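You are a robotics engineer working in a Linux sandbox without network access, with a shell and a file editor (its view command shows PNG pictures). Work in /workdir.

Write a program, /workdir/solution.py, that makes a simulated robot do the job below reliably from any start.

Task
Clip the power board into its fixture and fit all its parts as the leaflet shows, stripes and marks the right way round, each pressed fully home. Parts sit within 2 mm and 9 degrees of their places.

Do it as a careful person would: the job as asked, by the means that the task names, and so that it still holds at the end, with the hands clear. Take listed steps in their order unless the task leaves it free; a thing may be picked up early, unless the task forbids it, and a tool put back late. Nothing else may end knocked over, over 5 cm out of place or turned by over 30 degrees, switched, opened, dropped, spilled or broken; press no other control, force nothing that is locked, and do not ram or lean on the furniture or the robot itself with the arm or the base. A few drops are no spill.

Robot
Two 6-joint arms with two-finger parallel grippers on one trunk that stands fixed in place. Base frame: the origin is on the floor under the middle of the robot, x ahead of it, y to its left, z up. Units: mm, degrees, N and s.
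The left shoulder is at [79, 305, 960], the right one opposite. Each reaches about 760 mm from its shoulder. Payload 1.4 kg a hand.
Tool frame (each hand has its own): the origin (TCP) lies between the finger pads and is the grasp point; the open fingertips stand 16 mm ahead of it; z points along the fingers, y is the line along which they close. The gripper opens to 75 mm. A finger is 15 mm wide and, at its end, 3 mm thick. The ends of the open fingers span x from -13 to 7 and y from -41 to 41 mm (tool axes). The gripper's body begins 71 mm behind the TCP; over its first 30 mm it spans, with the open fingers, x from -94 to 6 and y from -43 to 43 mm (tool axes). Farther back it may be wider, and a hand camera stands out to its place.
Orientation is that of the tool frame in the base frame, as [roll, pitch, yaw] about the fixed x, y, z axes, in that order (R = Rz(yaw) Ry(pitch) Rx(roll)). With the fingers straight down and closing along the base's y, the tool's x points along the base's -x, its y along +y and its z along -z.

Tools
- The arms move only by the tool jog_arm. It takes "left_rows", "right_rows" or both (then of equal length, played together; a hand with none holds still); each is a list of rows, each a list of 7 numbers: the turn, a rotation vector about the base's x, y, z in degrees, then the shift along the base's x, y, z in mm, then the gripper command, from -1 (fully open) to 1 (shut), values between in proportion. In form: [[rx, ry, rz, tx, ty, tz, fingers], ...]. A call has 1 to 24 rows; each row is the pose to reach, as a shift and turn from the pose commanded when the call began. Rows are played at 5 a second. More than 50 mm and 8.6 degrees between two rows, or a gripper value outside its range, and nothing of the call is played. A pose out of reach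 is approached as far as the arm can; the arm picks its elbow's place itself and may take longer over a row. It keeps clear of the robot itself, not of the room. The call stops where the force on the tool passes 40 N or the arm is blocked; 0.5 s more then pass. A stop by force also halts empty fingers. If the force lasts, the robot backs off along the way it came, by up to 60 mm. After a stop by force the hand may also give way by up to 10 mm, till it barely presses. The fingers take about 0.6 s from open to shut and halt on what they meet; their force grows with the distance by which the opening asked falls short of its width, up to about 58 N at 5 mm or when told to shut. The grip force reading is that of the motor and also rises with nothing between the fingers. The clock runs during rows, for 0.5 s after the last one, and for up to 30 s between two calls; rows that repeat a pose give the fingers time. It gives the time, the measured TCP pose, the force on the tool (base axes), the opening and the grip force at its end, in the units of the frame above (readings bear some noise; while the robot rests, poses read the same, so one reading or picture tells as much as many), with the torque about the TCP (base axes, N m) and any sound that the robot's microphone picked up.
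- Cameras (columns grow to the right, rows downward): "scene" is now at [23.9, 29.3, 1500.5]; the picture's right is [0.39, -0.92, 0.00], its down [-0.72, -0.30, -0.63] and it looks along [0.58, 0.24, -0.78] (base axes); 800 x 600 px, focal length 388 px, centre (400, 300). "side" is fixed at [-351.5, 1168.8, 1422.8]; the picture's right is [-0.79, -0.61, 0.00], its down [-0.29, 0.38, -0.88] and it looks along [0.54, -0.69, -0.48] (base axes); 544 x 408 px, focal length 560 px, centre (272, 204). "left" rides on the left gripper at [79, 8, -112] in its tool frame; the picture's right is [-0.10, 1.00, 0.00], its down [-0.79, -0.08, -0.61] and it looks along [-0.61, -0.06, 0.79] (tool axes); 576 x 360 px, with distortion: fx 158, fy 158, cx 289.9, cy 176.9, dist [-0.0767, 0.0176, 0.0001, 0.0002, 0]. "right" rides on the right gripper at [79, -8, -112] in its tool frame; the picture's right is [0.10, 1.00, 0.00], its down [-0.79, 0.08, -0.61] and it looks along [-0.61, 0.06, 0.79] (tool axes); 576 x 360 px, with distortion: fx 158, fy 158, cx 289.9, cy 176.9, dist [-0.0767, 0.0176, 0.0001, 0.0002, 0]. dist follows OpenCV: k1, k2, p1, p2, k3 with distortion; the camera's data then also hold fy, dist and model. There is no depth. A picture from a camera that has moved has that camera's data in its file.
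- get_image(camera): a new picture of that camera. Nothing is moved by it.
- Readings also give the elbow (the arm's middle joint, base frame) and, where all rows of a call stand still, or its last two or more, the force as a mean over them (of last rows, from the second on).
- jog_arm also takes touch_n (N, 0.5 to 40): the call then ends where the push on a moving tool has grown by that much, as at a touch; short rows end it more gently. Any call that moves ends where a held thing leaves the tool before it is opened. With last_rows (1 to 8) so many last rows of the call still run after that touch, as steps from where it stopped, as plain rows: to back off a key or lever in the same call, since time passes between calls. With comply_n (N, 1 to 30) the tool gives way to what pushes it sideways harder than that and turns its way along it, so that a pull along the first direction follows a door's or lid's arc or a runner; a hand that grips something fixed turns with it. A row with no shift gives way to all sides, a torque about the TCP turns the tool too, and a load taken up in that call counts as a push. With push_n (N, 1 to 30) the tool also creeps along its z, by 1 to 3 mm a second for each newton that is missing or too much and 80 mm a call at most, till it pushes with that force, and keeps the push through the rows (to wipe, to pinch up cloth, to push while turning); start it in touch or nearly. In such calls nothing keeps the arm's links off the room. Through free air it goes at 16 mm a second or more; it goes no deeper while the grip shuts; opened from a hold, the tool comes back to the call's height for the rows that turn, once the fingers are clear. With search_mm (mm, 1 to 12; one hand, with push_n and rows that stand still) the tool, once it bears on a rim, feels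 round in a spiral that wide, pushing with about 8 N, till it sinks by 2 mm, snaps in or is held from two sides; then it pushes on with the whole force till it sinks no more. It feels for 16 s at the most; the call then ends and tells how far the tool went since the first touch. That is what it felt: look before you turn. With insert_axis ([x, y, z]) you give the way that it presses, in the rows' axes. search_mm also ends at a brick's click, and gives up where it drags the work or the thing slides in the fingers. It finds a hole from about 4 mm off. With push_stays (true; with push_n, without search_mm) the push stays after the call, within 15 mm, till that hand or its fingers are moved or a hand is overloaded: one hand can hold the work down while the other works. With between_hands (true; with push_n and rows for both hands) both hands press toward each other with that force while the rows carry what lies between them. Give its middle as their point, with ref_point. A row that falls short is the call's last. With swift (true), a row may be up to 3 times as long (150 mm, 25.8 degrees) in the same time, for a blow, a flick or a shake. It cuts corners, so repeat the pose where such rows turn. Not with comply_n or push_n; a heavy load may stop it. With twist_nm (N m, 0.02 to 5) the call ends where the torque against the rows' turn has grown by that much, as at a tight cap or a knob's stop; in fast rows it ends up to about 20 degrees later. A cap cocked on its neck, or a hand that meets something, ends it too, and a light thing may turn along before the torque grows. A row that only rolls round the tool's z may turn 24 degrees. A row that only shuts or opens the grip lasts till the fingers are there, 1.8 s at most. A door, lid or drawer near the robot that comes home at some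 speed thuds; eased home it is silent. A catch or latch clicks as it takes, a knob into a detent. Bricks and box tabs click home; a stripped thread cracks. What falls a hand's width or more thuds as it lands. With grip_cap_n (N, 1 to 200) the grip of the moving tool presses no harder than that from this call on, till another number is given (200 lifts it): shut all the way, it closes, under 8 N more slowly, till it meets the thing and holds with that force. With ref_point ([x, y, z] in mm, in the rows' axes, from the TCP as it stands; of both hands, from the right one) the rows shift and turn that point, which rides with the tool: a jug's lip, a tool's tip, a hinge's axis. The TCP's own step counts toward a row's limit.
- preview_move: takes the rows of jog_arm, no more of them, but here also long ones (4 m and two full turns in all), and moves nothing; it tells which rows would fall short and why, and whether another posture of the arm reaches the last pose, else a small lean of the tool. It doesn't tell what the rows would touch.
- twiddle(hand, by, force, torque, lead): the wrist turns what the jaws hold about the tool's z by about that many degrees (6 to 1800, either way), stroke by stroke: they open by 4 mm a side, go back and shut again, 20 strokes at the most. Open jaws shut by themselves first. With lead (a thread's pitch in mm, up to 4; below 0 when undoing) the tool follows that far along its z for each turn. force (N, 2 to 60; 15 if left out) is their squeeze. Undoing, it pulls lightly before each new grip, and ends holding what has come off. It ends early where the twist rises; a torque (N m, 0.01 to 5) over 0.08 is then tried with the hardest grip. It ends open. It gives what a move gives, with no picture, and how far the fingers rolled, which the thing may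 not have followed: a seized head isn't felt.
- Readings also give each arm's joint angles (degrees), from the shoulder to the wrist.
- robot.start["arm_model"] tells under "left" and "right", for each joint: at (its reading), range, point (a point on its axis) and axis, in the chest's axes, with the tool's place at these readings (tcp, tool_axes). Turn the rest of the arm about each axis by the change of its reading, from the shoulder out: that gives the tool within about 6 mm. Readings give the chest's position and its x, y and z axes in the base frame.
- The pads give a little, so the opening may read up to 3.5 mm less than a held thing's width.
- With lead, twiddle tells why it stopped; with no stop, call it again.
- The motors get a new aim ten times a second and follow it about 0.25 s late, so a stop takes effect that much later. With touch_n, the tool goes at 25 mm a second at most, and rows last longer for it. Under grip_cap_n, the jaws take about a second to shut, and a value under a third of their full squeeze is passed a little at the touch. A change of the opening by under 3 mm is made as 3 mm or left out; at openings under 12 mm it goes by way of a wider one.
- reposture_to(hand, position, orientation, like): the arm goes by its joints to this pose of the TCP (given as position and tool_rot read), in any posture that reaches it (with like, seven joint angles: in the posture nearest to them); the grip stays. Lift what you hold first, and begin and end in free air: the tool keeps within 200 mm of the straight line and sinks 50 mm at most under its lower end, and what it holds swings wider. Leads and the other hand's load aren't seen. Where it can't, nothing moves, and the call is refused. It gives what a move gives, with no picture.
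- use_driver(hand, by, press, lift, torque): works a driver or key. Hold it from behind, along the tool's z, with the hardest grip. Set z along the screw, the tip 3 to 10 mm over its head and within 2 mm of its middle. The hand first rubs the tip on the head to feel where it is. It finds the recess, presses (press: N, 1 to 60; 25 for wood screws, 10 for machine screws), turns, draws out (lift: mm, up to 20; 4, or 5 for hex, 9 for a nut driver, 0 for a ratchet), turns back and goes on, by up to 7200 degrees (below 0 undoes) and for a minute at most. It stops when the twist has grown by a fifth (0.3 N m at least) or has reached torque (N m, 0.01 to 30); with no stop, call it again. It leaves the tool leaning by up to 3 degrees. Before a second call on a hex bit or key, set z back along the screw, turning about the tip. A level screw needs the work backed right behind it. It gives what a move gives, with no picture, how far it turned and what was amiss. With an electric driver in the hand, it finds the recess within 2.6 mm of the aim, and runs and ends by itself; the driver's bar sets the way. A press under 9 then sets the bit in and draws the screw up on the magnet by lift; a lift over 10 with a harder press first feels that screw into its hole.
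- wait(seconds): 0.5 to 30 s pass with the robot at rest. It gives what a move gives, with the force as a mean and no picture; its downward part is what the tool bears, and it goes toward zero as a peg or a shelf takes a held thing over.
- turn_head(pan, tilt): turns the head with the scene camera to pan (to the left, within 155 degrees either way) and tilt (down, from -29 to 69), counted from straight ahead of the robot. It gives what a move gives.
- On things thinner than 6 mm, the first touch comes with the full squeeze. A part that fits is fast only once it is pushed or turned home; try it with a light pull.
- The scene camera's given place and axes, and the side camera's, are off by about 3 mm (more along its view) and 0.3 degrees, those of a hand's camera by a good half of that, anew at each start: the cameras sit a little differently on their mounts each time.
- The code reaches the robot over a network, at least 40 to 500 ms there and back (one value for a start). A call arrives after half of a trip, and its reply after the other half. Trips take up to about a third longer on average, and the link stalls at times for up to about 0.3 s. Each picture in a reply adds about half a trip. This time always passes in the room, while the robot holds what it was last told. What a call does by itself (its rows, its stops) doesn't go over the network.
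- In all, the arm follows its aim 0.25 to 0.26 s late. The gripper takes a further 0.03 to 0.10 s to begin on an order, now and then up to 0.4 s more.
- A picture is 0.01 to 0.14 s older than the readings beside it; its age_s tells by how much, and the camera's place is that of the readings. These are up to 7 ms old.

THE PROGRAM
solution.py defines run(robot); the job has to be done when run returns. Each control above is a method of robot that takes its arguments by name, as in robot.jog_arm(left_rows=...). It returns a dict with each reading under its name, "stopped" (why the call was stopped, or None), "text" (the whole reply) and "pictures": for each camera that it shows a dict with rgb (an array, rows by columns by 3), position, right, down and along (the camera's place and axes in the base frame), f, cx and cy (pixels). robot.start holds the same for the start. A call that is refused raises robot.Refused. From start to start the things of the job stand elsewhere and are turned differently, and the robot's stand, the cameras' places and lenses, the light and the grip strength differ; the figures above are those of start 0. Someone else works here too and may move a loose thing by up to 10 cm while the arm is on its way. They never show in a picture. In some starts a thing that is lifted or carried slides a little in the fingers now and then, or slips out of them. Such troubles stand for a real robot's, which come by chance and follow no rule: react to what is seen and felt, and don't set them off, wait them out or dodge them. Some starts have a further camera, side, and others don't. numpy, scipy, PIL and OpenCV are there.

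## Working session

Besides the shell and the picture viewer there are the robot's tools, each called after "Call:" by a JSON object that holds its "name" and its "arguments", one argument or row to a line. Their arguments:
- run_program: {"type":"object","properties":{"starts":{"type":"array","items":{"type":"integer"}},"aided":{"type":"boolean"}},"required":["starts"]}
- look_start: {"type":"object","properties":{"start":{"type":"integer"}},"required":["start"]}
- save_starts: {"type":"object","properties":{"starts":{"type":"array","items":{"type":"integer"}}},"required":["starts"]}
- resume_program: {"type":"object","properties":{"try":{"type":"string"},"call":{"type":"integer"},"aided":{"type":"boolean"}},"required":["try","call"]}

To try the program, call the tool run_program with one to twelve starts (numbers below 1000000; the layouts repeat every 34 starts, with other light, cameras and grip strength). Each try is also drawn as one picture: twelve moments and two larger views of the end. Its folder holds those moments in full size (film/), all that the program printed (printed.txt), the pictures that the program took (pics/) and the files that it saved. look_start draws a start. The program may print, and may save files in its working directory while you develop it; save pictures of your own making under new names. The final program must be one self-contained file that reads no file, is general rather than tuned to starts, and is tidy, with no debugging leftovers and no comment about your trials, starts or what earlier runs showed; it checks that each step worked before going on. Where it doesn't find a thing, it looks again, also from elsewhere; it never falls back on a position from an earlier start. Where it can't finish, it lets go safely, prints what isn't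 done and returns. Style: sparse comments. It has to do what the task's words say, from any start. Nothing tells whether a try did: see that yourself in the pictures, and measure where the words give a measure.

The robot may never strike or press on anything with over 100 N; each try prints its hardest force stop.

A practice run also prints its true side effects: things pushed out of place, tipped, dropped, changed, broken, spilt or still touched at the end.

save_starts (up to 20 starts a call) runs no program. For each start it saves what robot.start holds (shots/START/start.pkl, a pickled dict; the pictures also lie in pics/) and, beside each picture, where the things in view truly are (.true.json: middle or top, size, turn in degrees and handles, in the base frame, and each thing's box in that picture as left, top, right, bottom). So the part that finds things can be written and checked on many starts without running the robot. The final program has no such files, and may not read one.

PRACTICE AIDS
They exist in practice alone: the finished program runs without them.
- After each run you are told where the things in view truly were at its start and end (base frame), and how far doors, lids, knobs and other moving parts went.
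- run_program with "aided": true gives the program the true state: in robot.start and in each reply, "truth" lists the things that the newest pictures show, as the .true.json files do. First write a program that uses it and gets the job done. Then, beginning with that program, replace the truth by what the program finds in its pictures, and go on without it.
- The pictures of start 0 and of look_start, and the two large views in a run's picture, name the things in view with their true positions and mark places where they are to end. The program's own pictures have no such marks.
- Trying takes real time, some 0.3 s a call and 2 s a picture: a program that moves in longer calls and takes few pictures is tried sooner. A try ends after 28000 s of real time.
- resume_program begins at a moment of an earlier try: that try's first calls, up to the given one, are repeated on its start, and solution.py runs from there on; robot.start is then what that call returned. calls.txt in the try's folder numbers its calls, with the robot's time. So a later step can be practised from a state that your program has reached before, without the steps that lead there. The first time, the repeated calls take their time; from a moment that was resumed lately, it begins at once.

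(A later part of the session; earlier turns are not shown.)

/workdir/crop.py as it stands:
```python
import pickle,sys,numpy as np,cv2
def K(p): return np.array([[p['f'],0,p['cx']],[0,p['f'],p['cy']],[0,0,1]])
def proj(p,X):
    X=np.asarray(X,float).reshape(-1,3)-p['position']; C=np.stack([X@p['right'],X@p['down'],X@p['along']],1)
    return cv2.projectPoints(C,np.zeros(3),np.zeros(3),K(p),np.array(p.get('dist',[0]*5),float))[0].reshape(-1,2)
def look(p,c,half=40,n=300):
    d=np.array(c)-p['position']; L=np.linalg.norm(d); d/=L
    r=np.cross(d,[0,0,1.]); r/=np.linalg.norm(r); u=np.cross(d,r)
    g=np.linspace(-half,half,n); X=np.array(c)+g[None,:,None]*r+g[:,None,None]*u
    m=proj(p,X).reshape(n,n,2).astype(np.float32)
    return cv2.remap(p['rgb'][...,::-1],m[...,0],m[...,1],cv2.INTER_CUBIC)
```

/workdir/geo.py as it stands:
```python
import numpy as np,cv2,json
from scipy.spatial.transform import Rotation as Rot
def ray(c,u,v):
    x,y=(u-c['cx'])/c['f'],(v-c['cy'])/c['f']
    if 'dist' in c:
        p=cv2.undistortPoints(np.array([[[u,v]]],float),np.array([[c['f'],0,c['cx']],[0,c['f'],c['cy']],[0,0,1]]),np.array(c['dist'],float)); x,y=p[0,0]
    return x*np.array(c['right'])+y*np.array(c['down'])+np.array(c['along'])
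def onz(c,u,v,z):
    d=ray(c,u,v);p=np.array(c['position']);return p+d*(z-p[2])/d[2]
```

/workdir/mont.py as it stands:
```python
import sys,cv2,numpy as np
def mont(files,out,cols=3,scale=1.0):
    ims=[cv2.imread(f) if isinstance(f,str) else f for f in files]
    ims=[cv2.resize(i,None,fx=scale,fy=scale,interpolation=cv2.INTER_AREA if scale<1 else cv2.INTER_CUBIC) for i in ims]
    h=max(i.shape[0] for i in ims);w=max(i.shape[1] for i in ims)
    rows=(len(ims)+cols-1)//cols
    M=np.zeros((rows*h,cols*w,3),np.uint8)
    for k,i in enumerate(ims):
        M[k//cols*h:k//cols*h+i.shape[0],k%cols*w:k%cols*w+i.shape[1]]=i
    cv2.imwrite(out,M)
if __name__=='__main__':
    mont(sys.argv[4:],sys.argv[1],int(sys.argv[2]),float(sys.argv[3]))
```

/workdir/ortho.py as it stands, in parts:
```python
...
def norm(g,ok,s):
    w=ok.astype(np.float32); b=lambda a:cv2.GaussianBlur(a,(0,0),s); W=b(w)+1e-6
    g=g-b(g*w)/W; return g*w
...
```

View /workdir/v/m0.png

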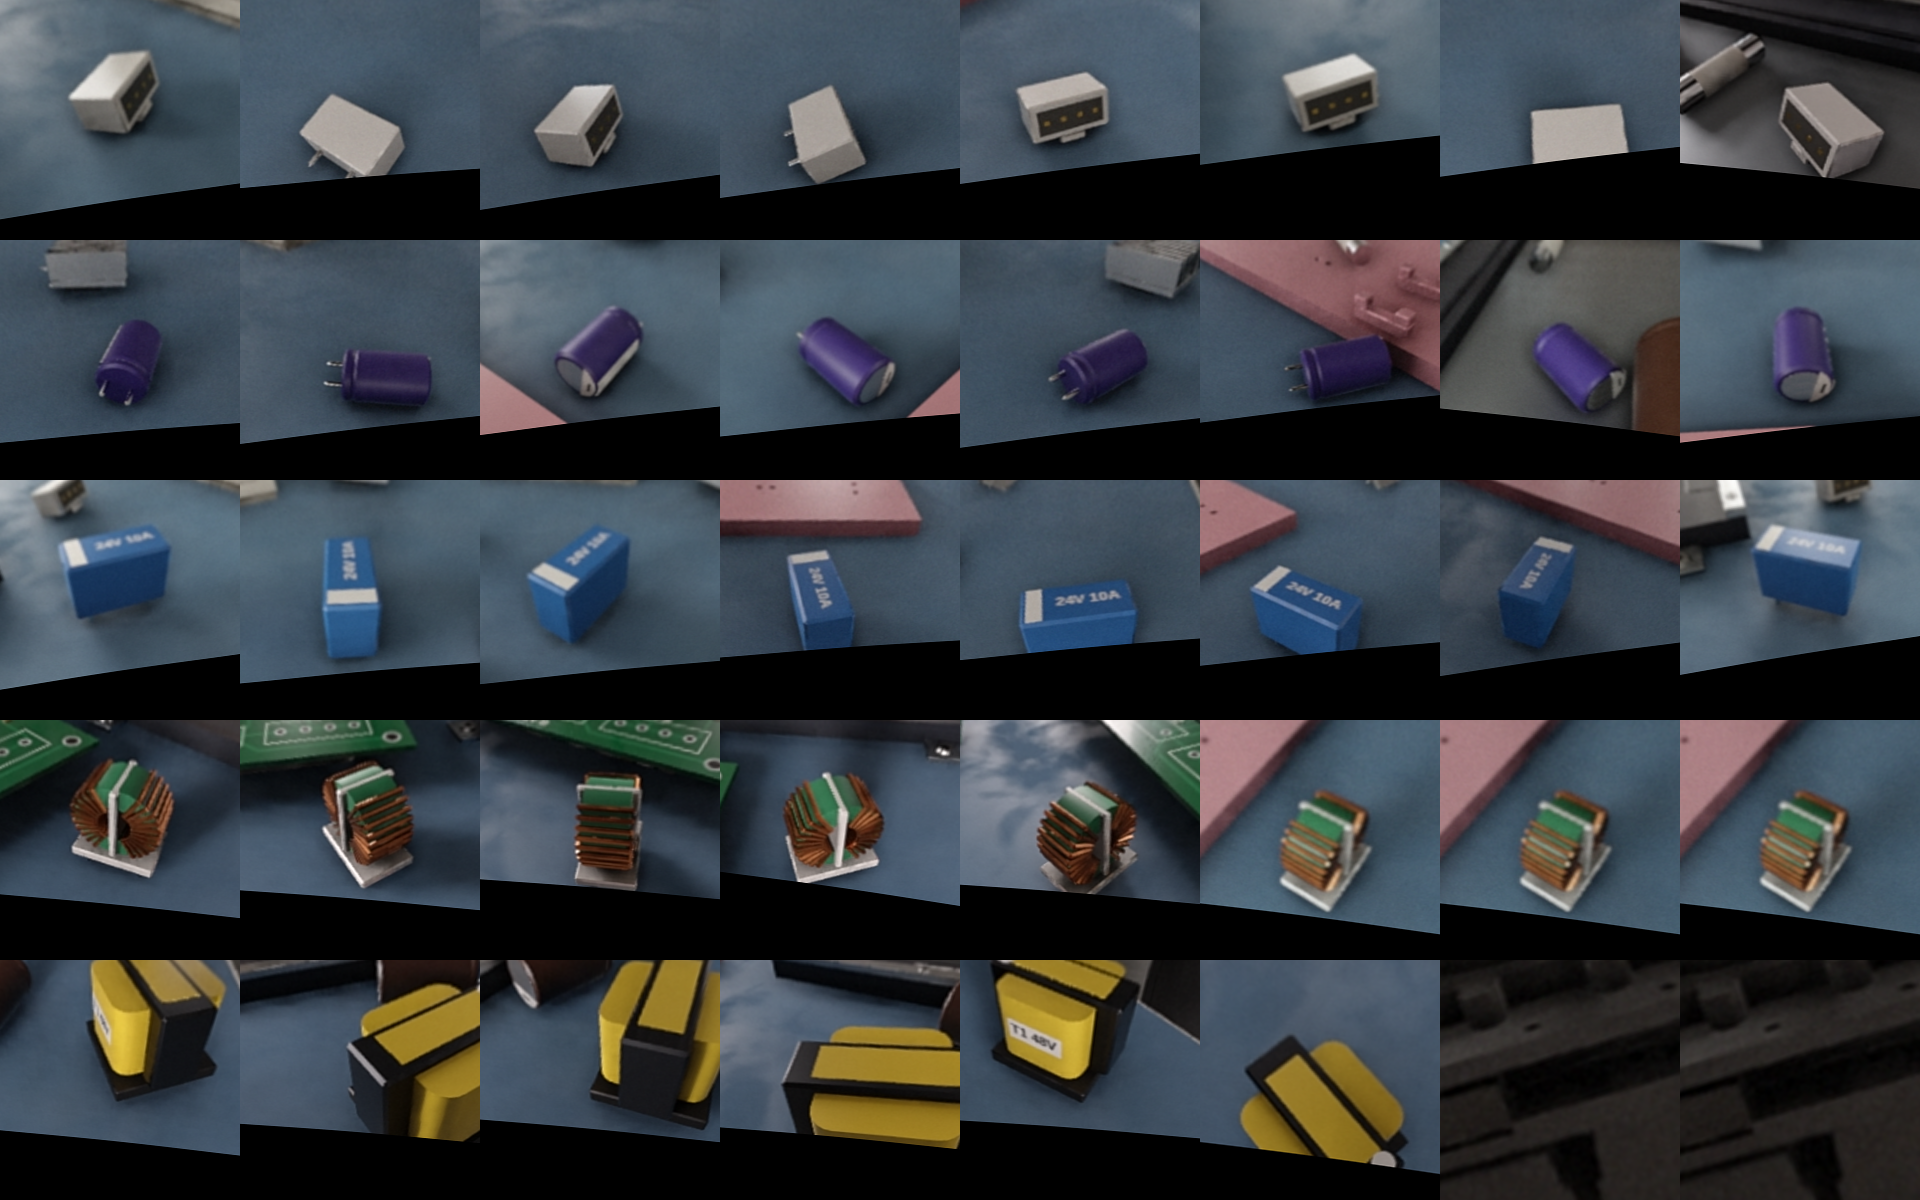

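```bash
cd /workdir; rm v/m*.png; python3 - <<'E'
from crop import *
from mont import mont
S=pickle.load(open('runs/007_start22/shots.pkl','rb'))
r=lambda k:S[k]['rgb'][::-1,::-1,::-1].copy()
g=lambda a:(255*(a/255.)**.7).astype(np.uint8)
mont([g(r(k)[150:]) for k in [1,2,6,11,12,13,14,15]],'v/m0.png',2,1.7)
mont([g(r(k)[20:260,120:460]) for k in (21,22,23,27,28,29)],'v/m1.png',3,1.7)
E
```

```text
(no output)
```

View /workdir/v/m0.png

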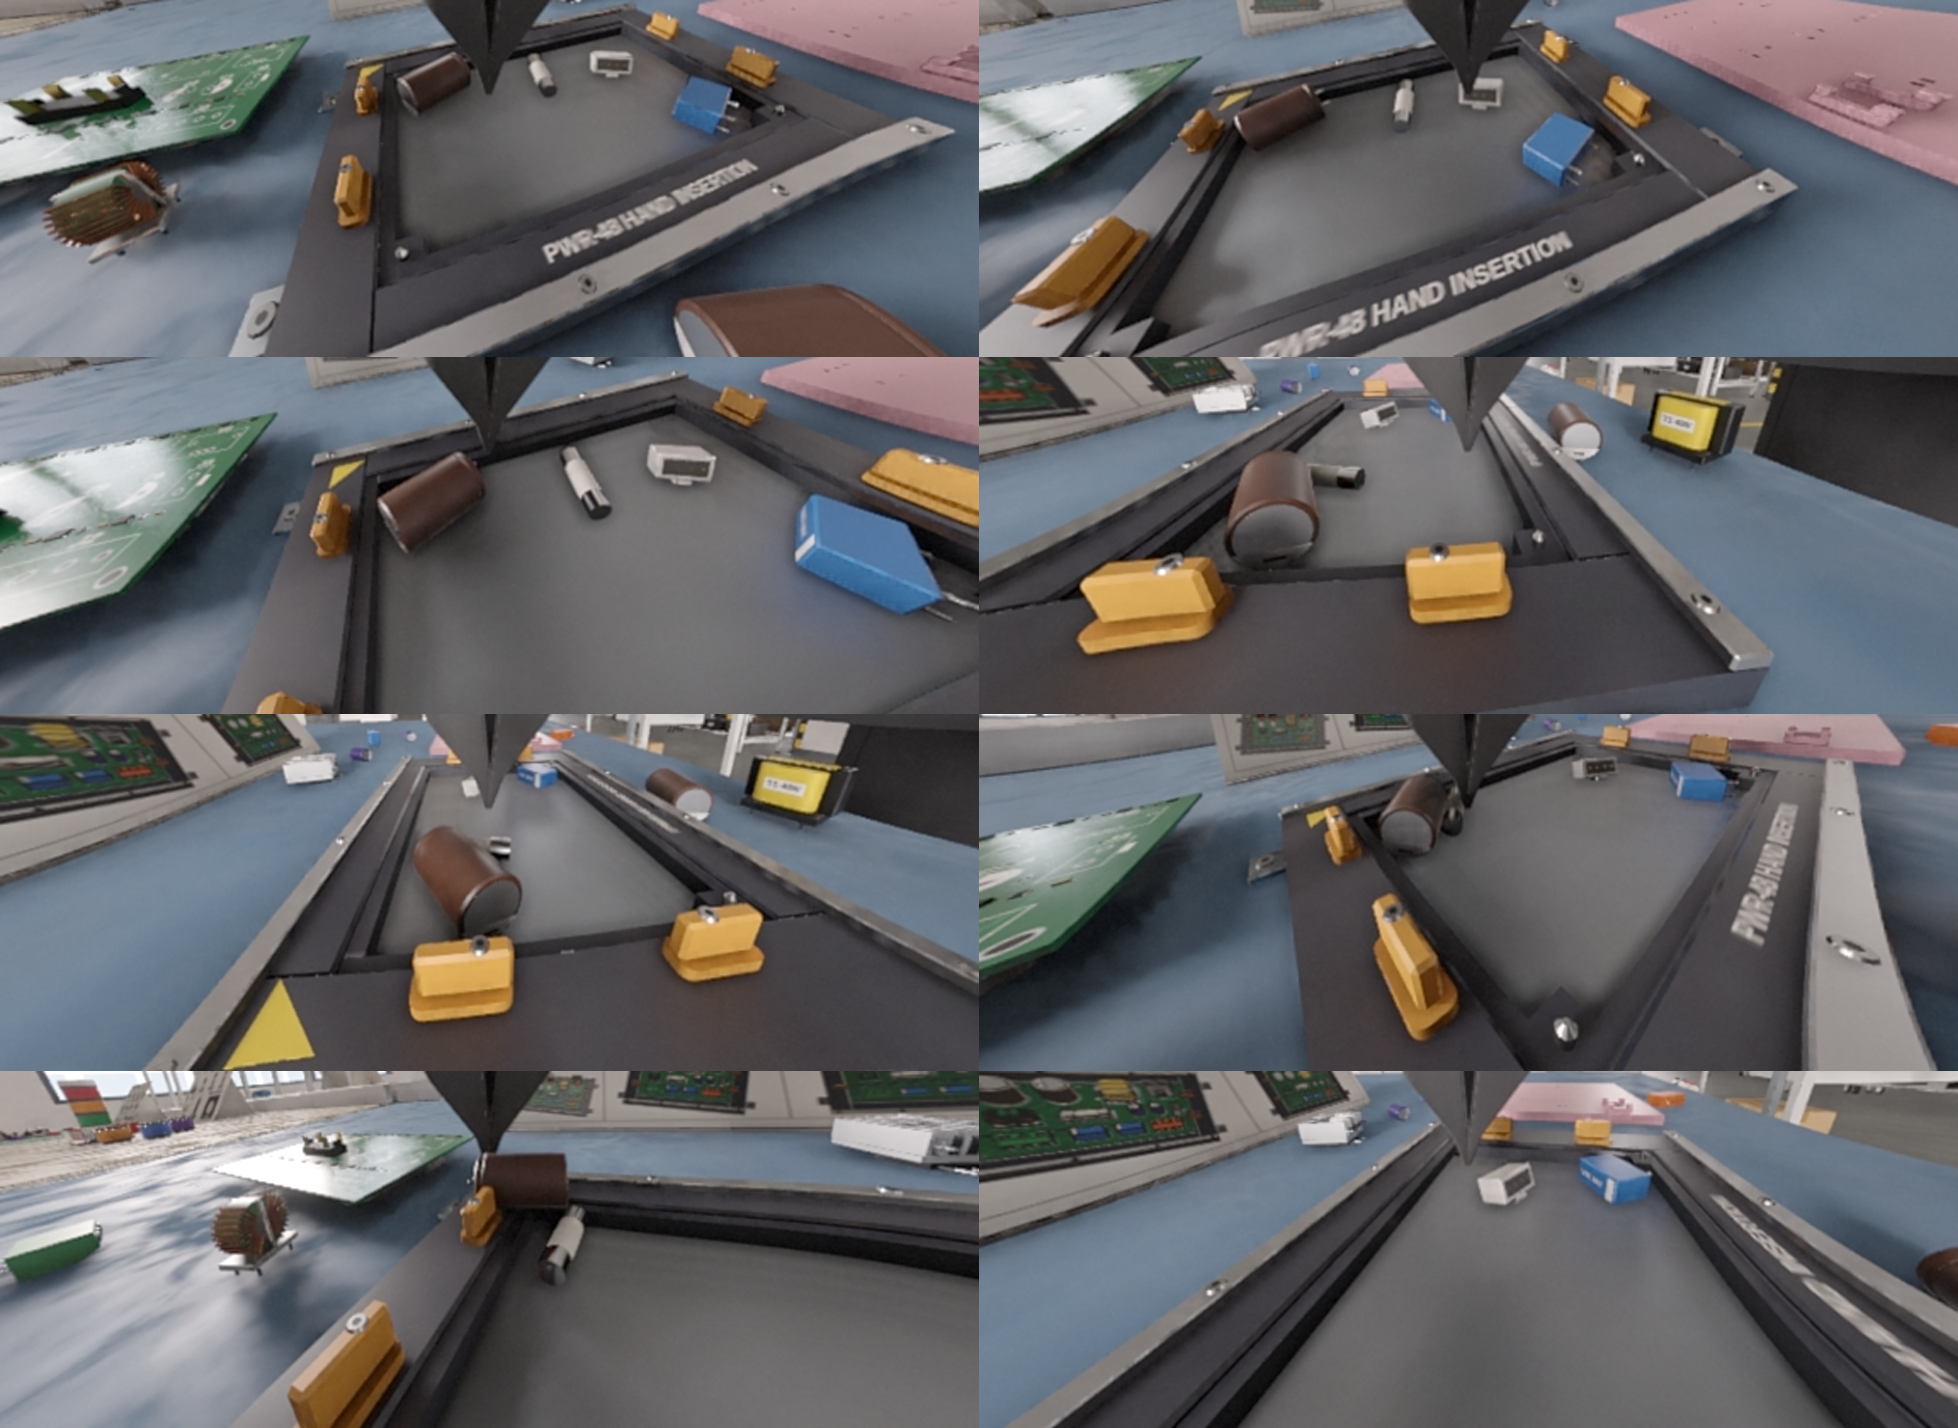

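View /workdir/v/m1.png

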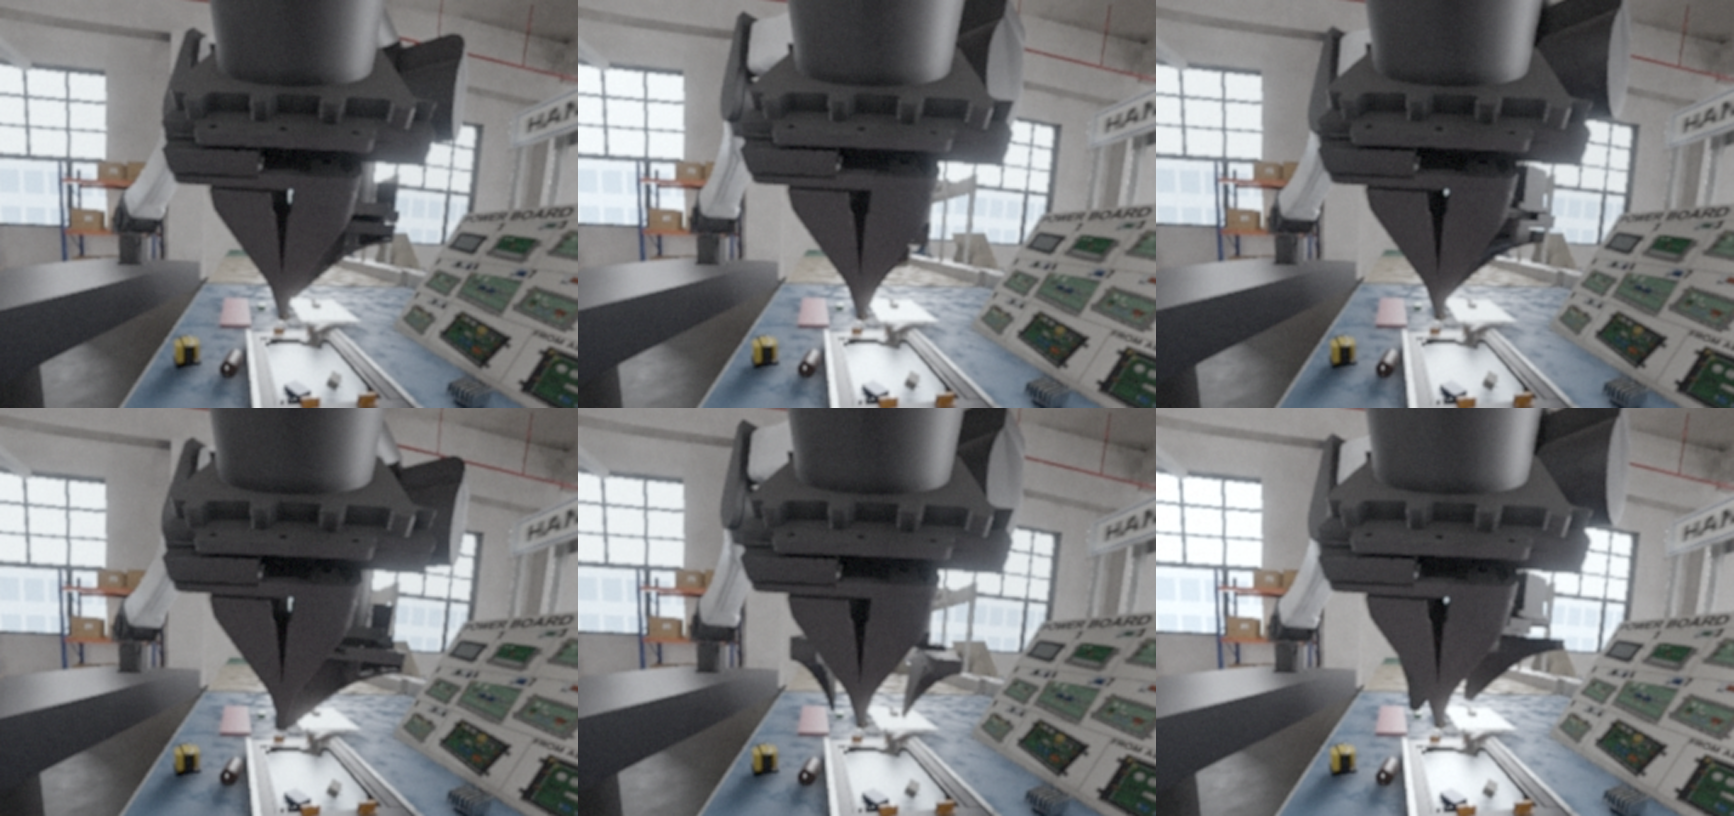

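```bash
cd /workdir
python3 - <<'E'
from crop import *
from mont import mont
S=pickle.load(open('runs/007_start22/shots.pkl','rb'))
def lk(p,u,v,half,n=620):
    from geo import ray
    d=ray(p,u,v); d/=np.linalg.norm(d); return look(p,p['position']+d*100,half,n)
g=lambda a:(255*np.clip(a/170.,0,1)**.8).astype(np.uint8)
mont([S[k]['rgb'][::-1,::-1,::-1].copy() for k in (16,17,18,19)],'v/m0.png',2,1.0)
E
```

```text
(no output)
```

View /workdir/v/m0.png

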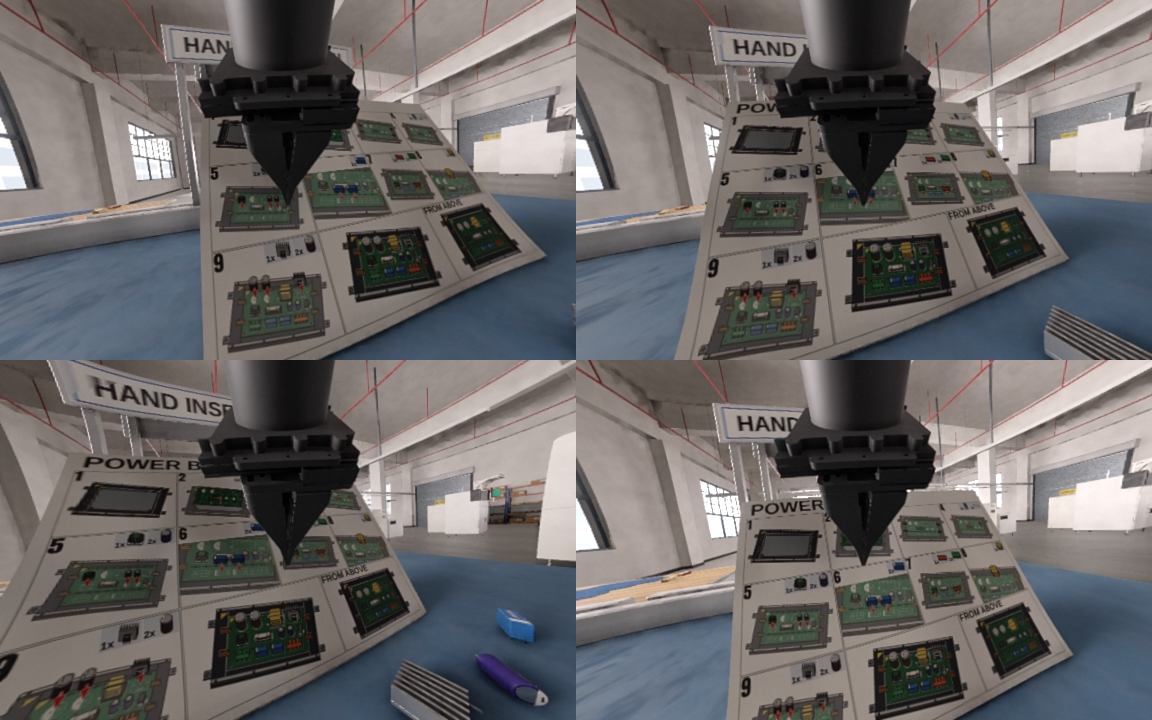

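```bash
cd /workdir; python3 - <<'E'
from crop import *
from mont import mont
from geo import ray
S=pickle.load(open('runs/007_start22/shots.pkl','rb'))
def lk(p,u,v,half,n=800):
    d=ray(p,575-u,359-v); d/=np.linalg.norm(d); return look(p,p['position']+d*100,half,n)[130:-130]
g=lambda a:(255*np.clip(a/150.,0,1)**.7).astype(np.uint8)
mont([g(lk(S[18],272,275,36)),g(lk(S[18],385,240,24)),g(lk(S[16],275,305,28)),g(lk(S[18],335,190,26))],'v/m0.png',2,1.0)
E
```

```text
(no output)
```

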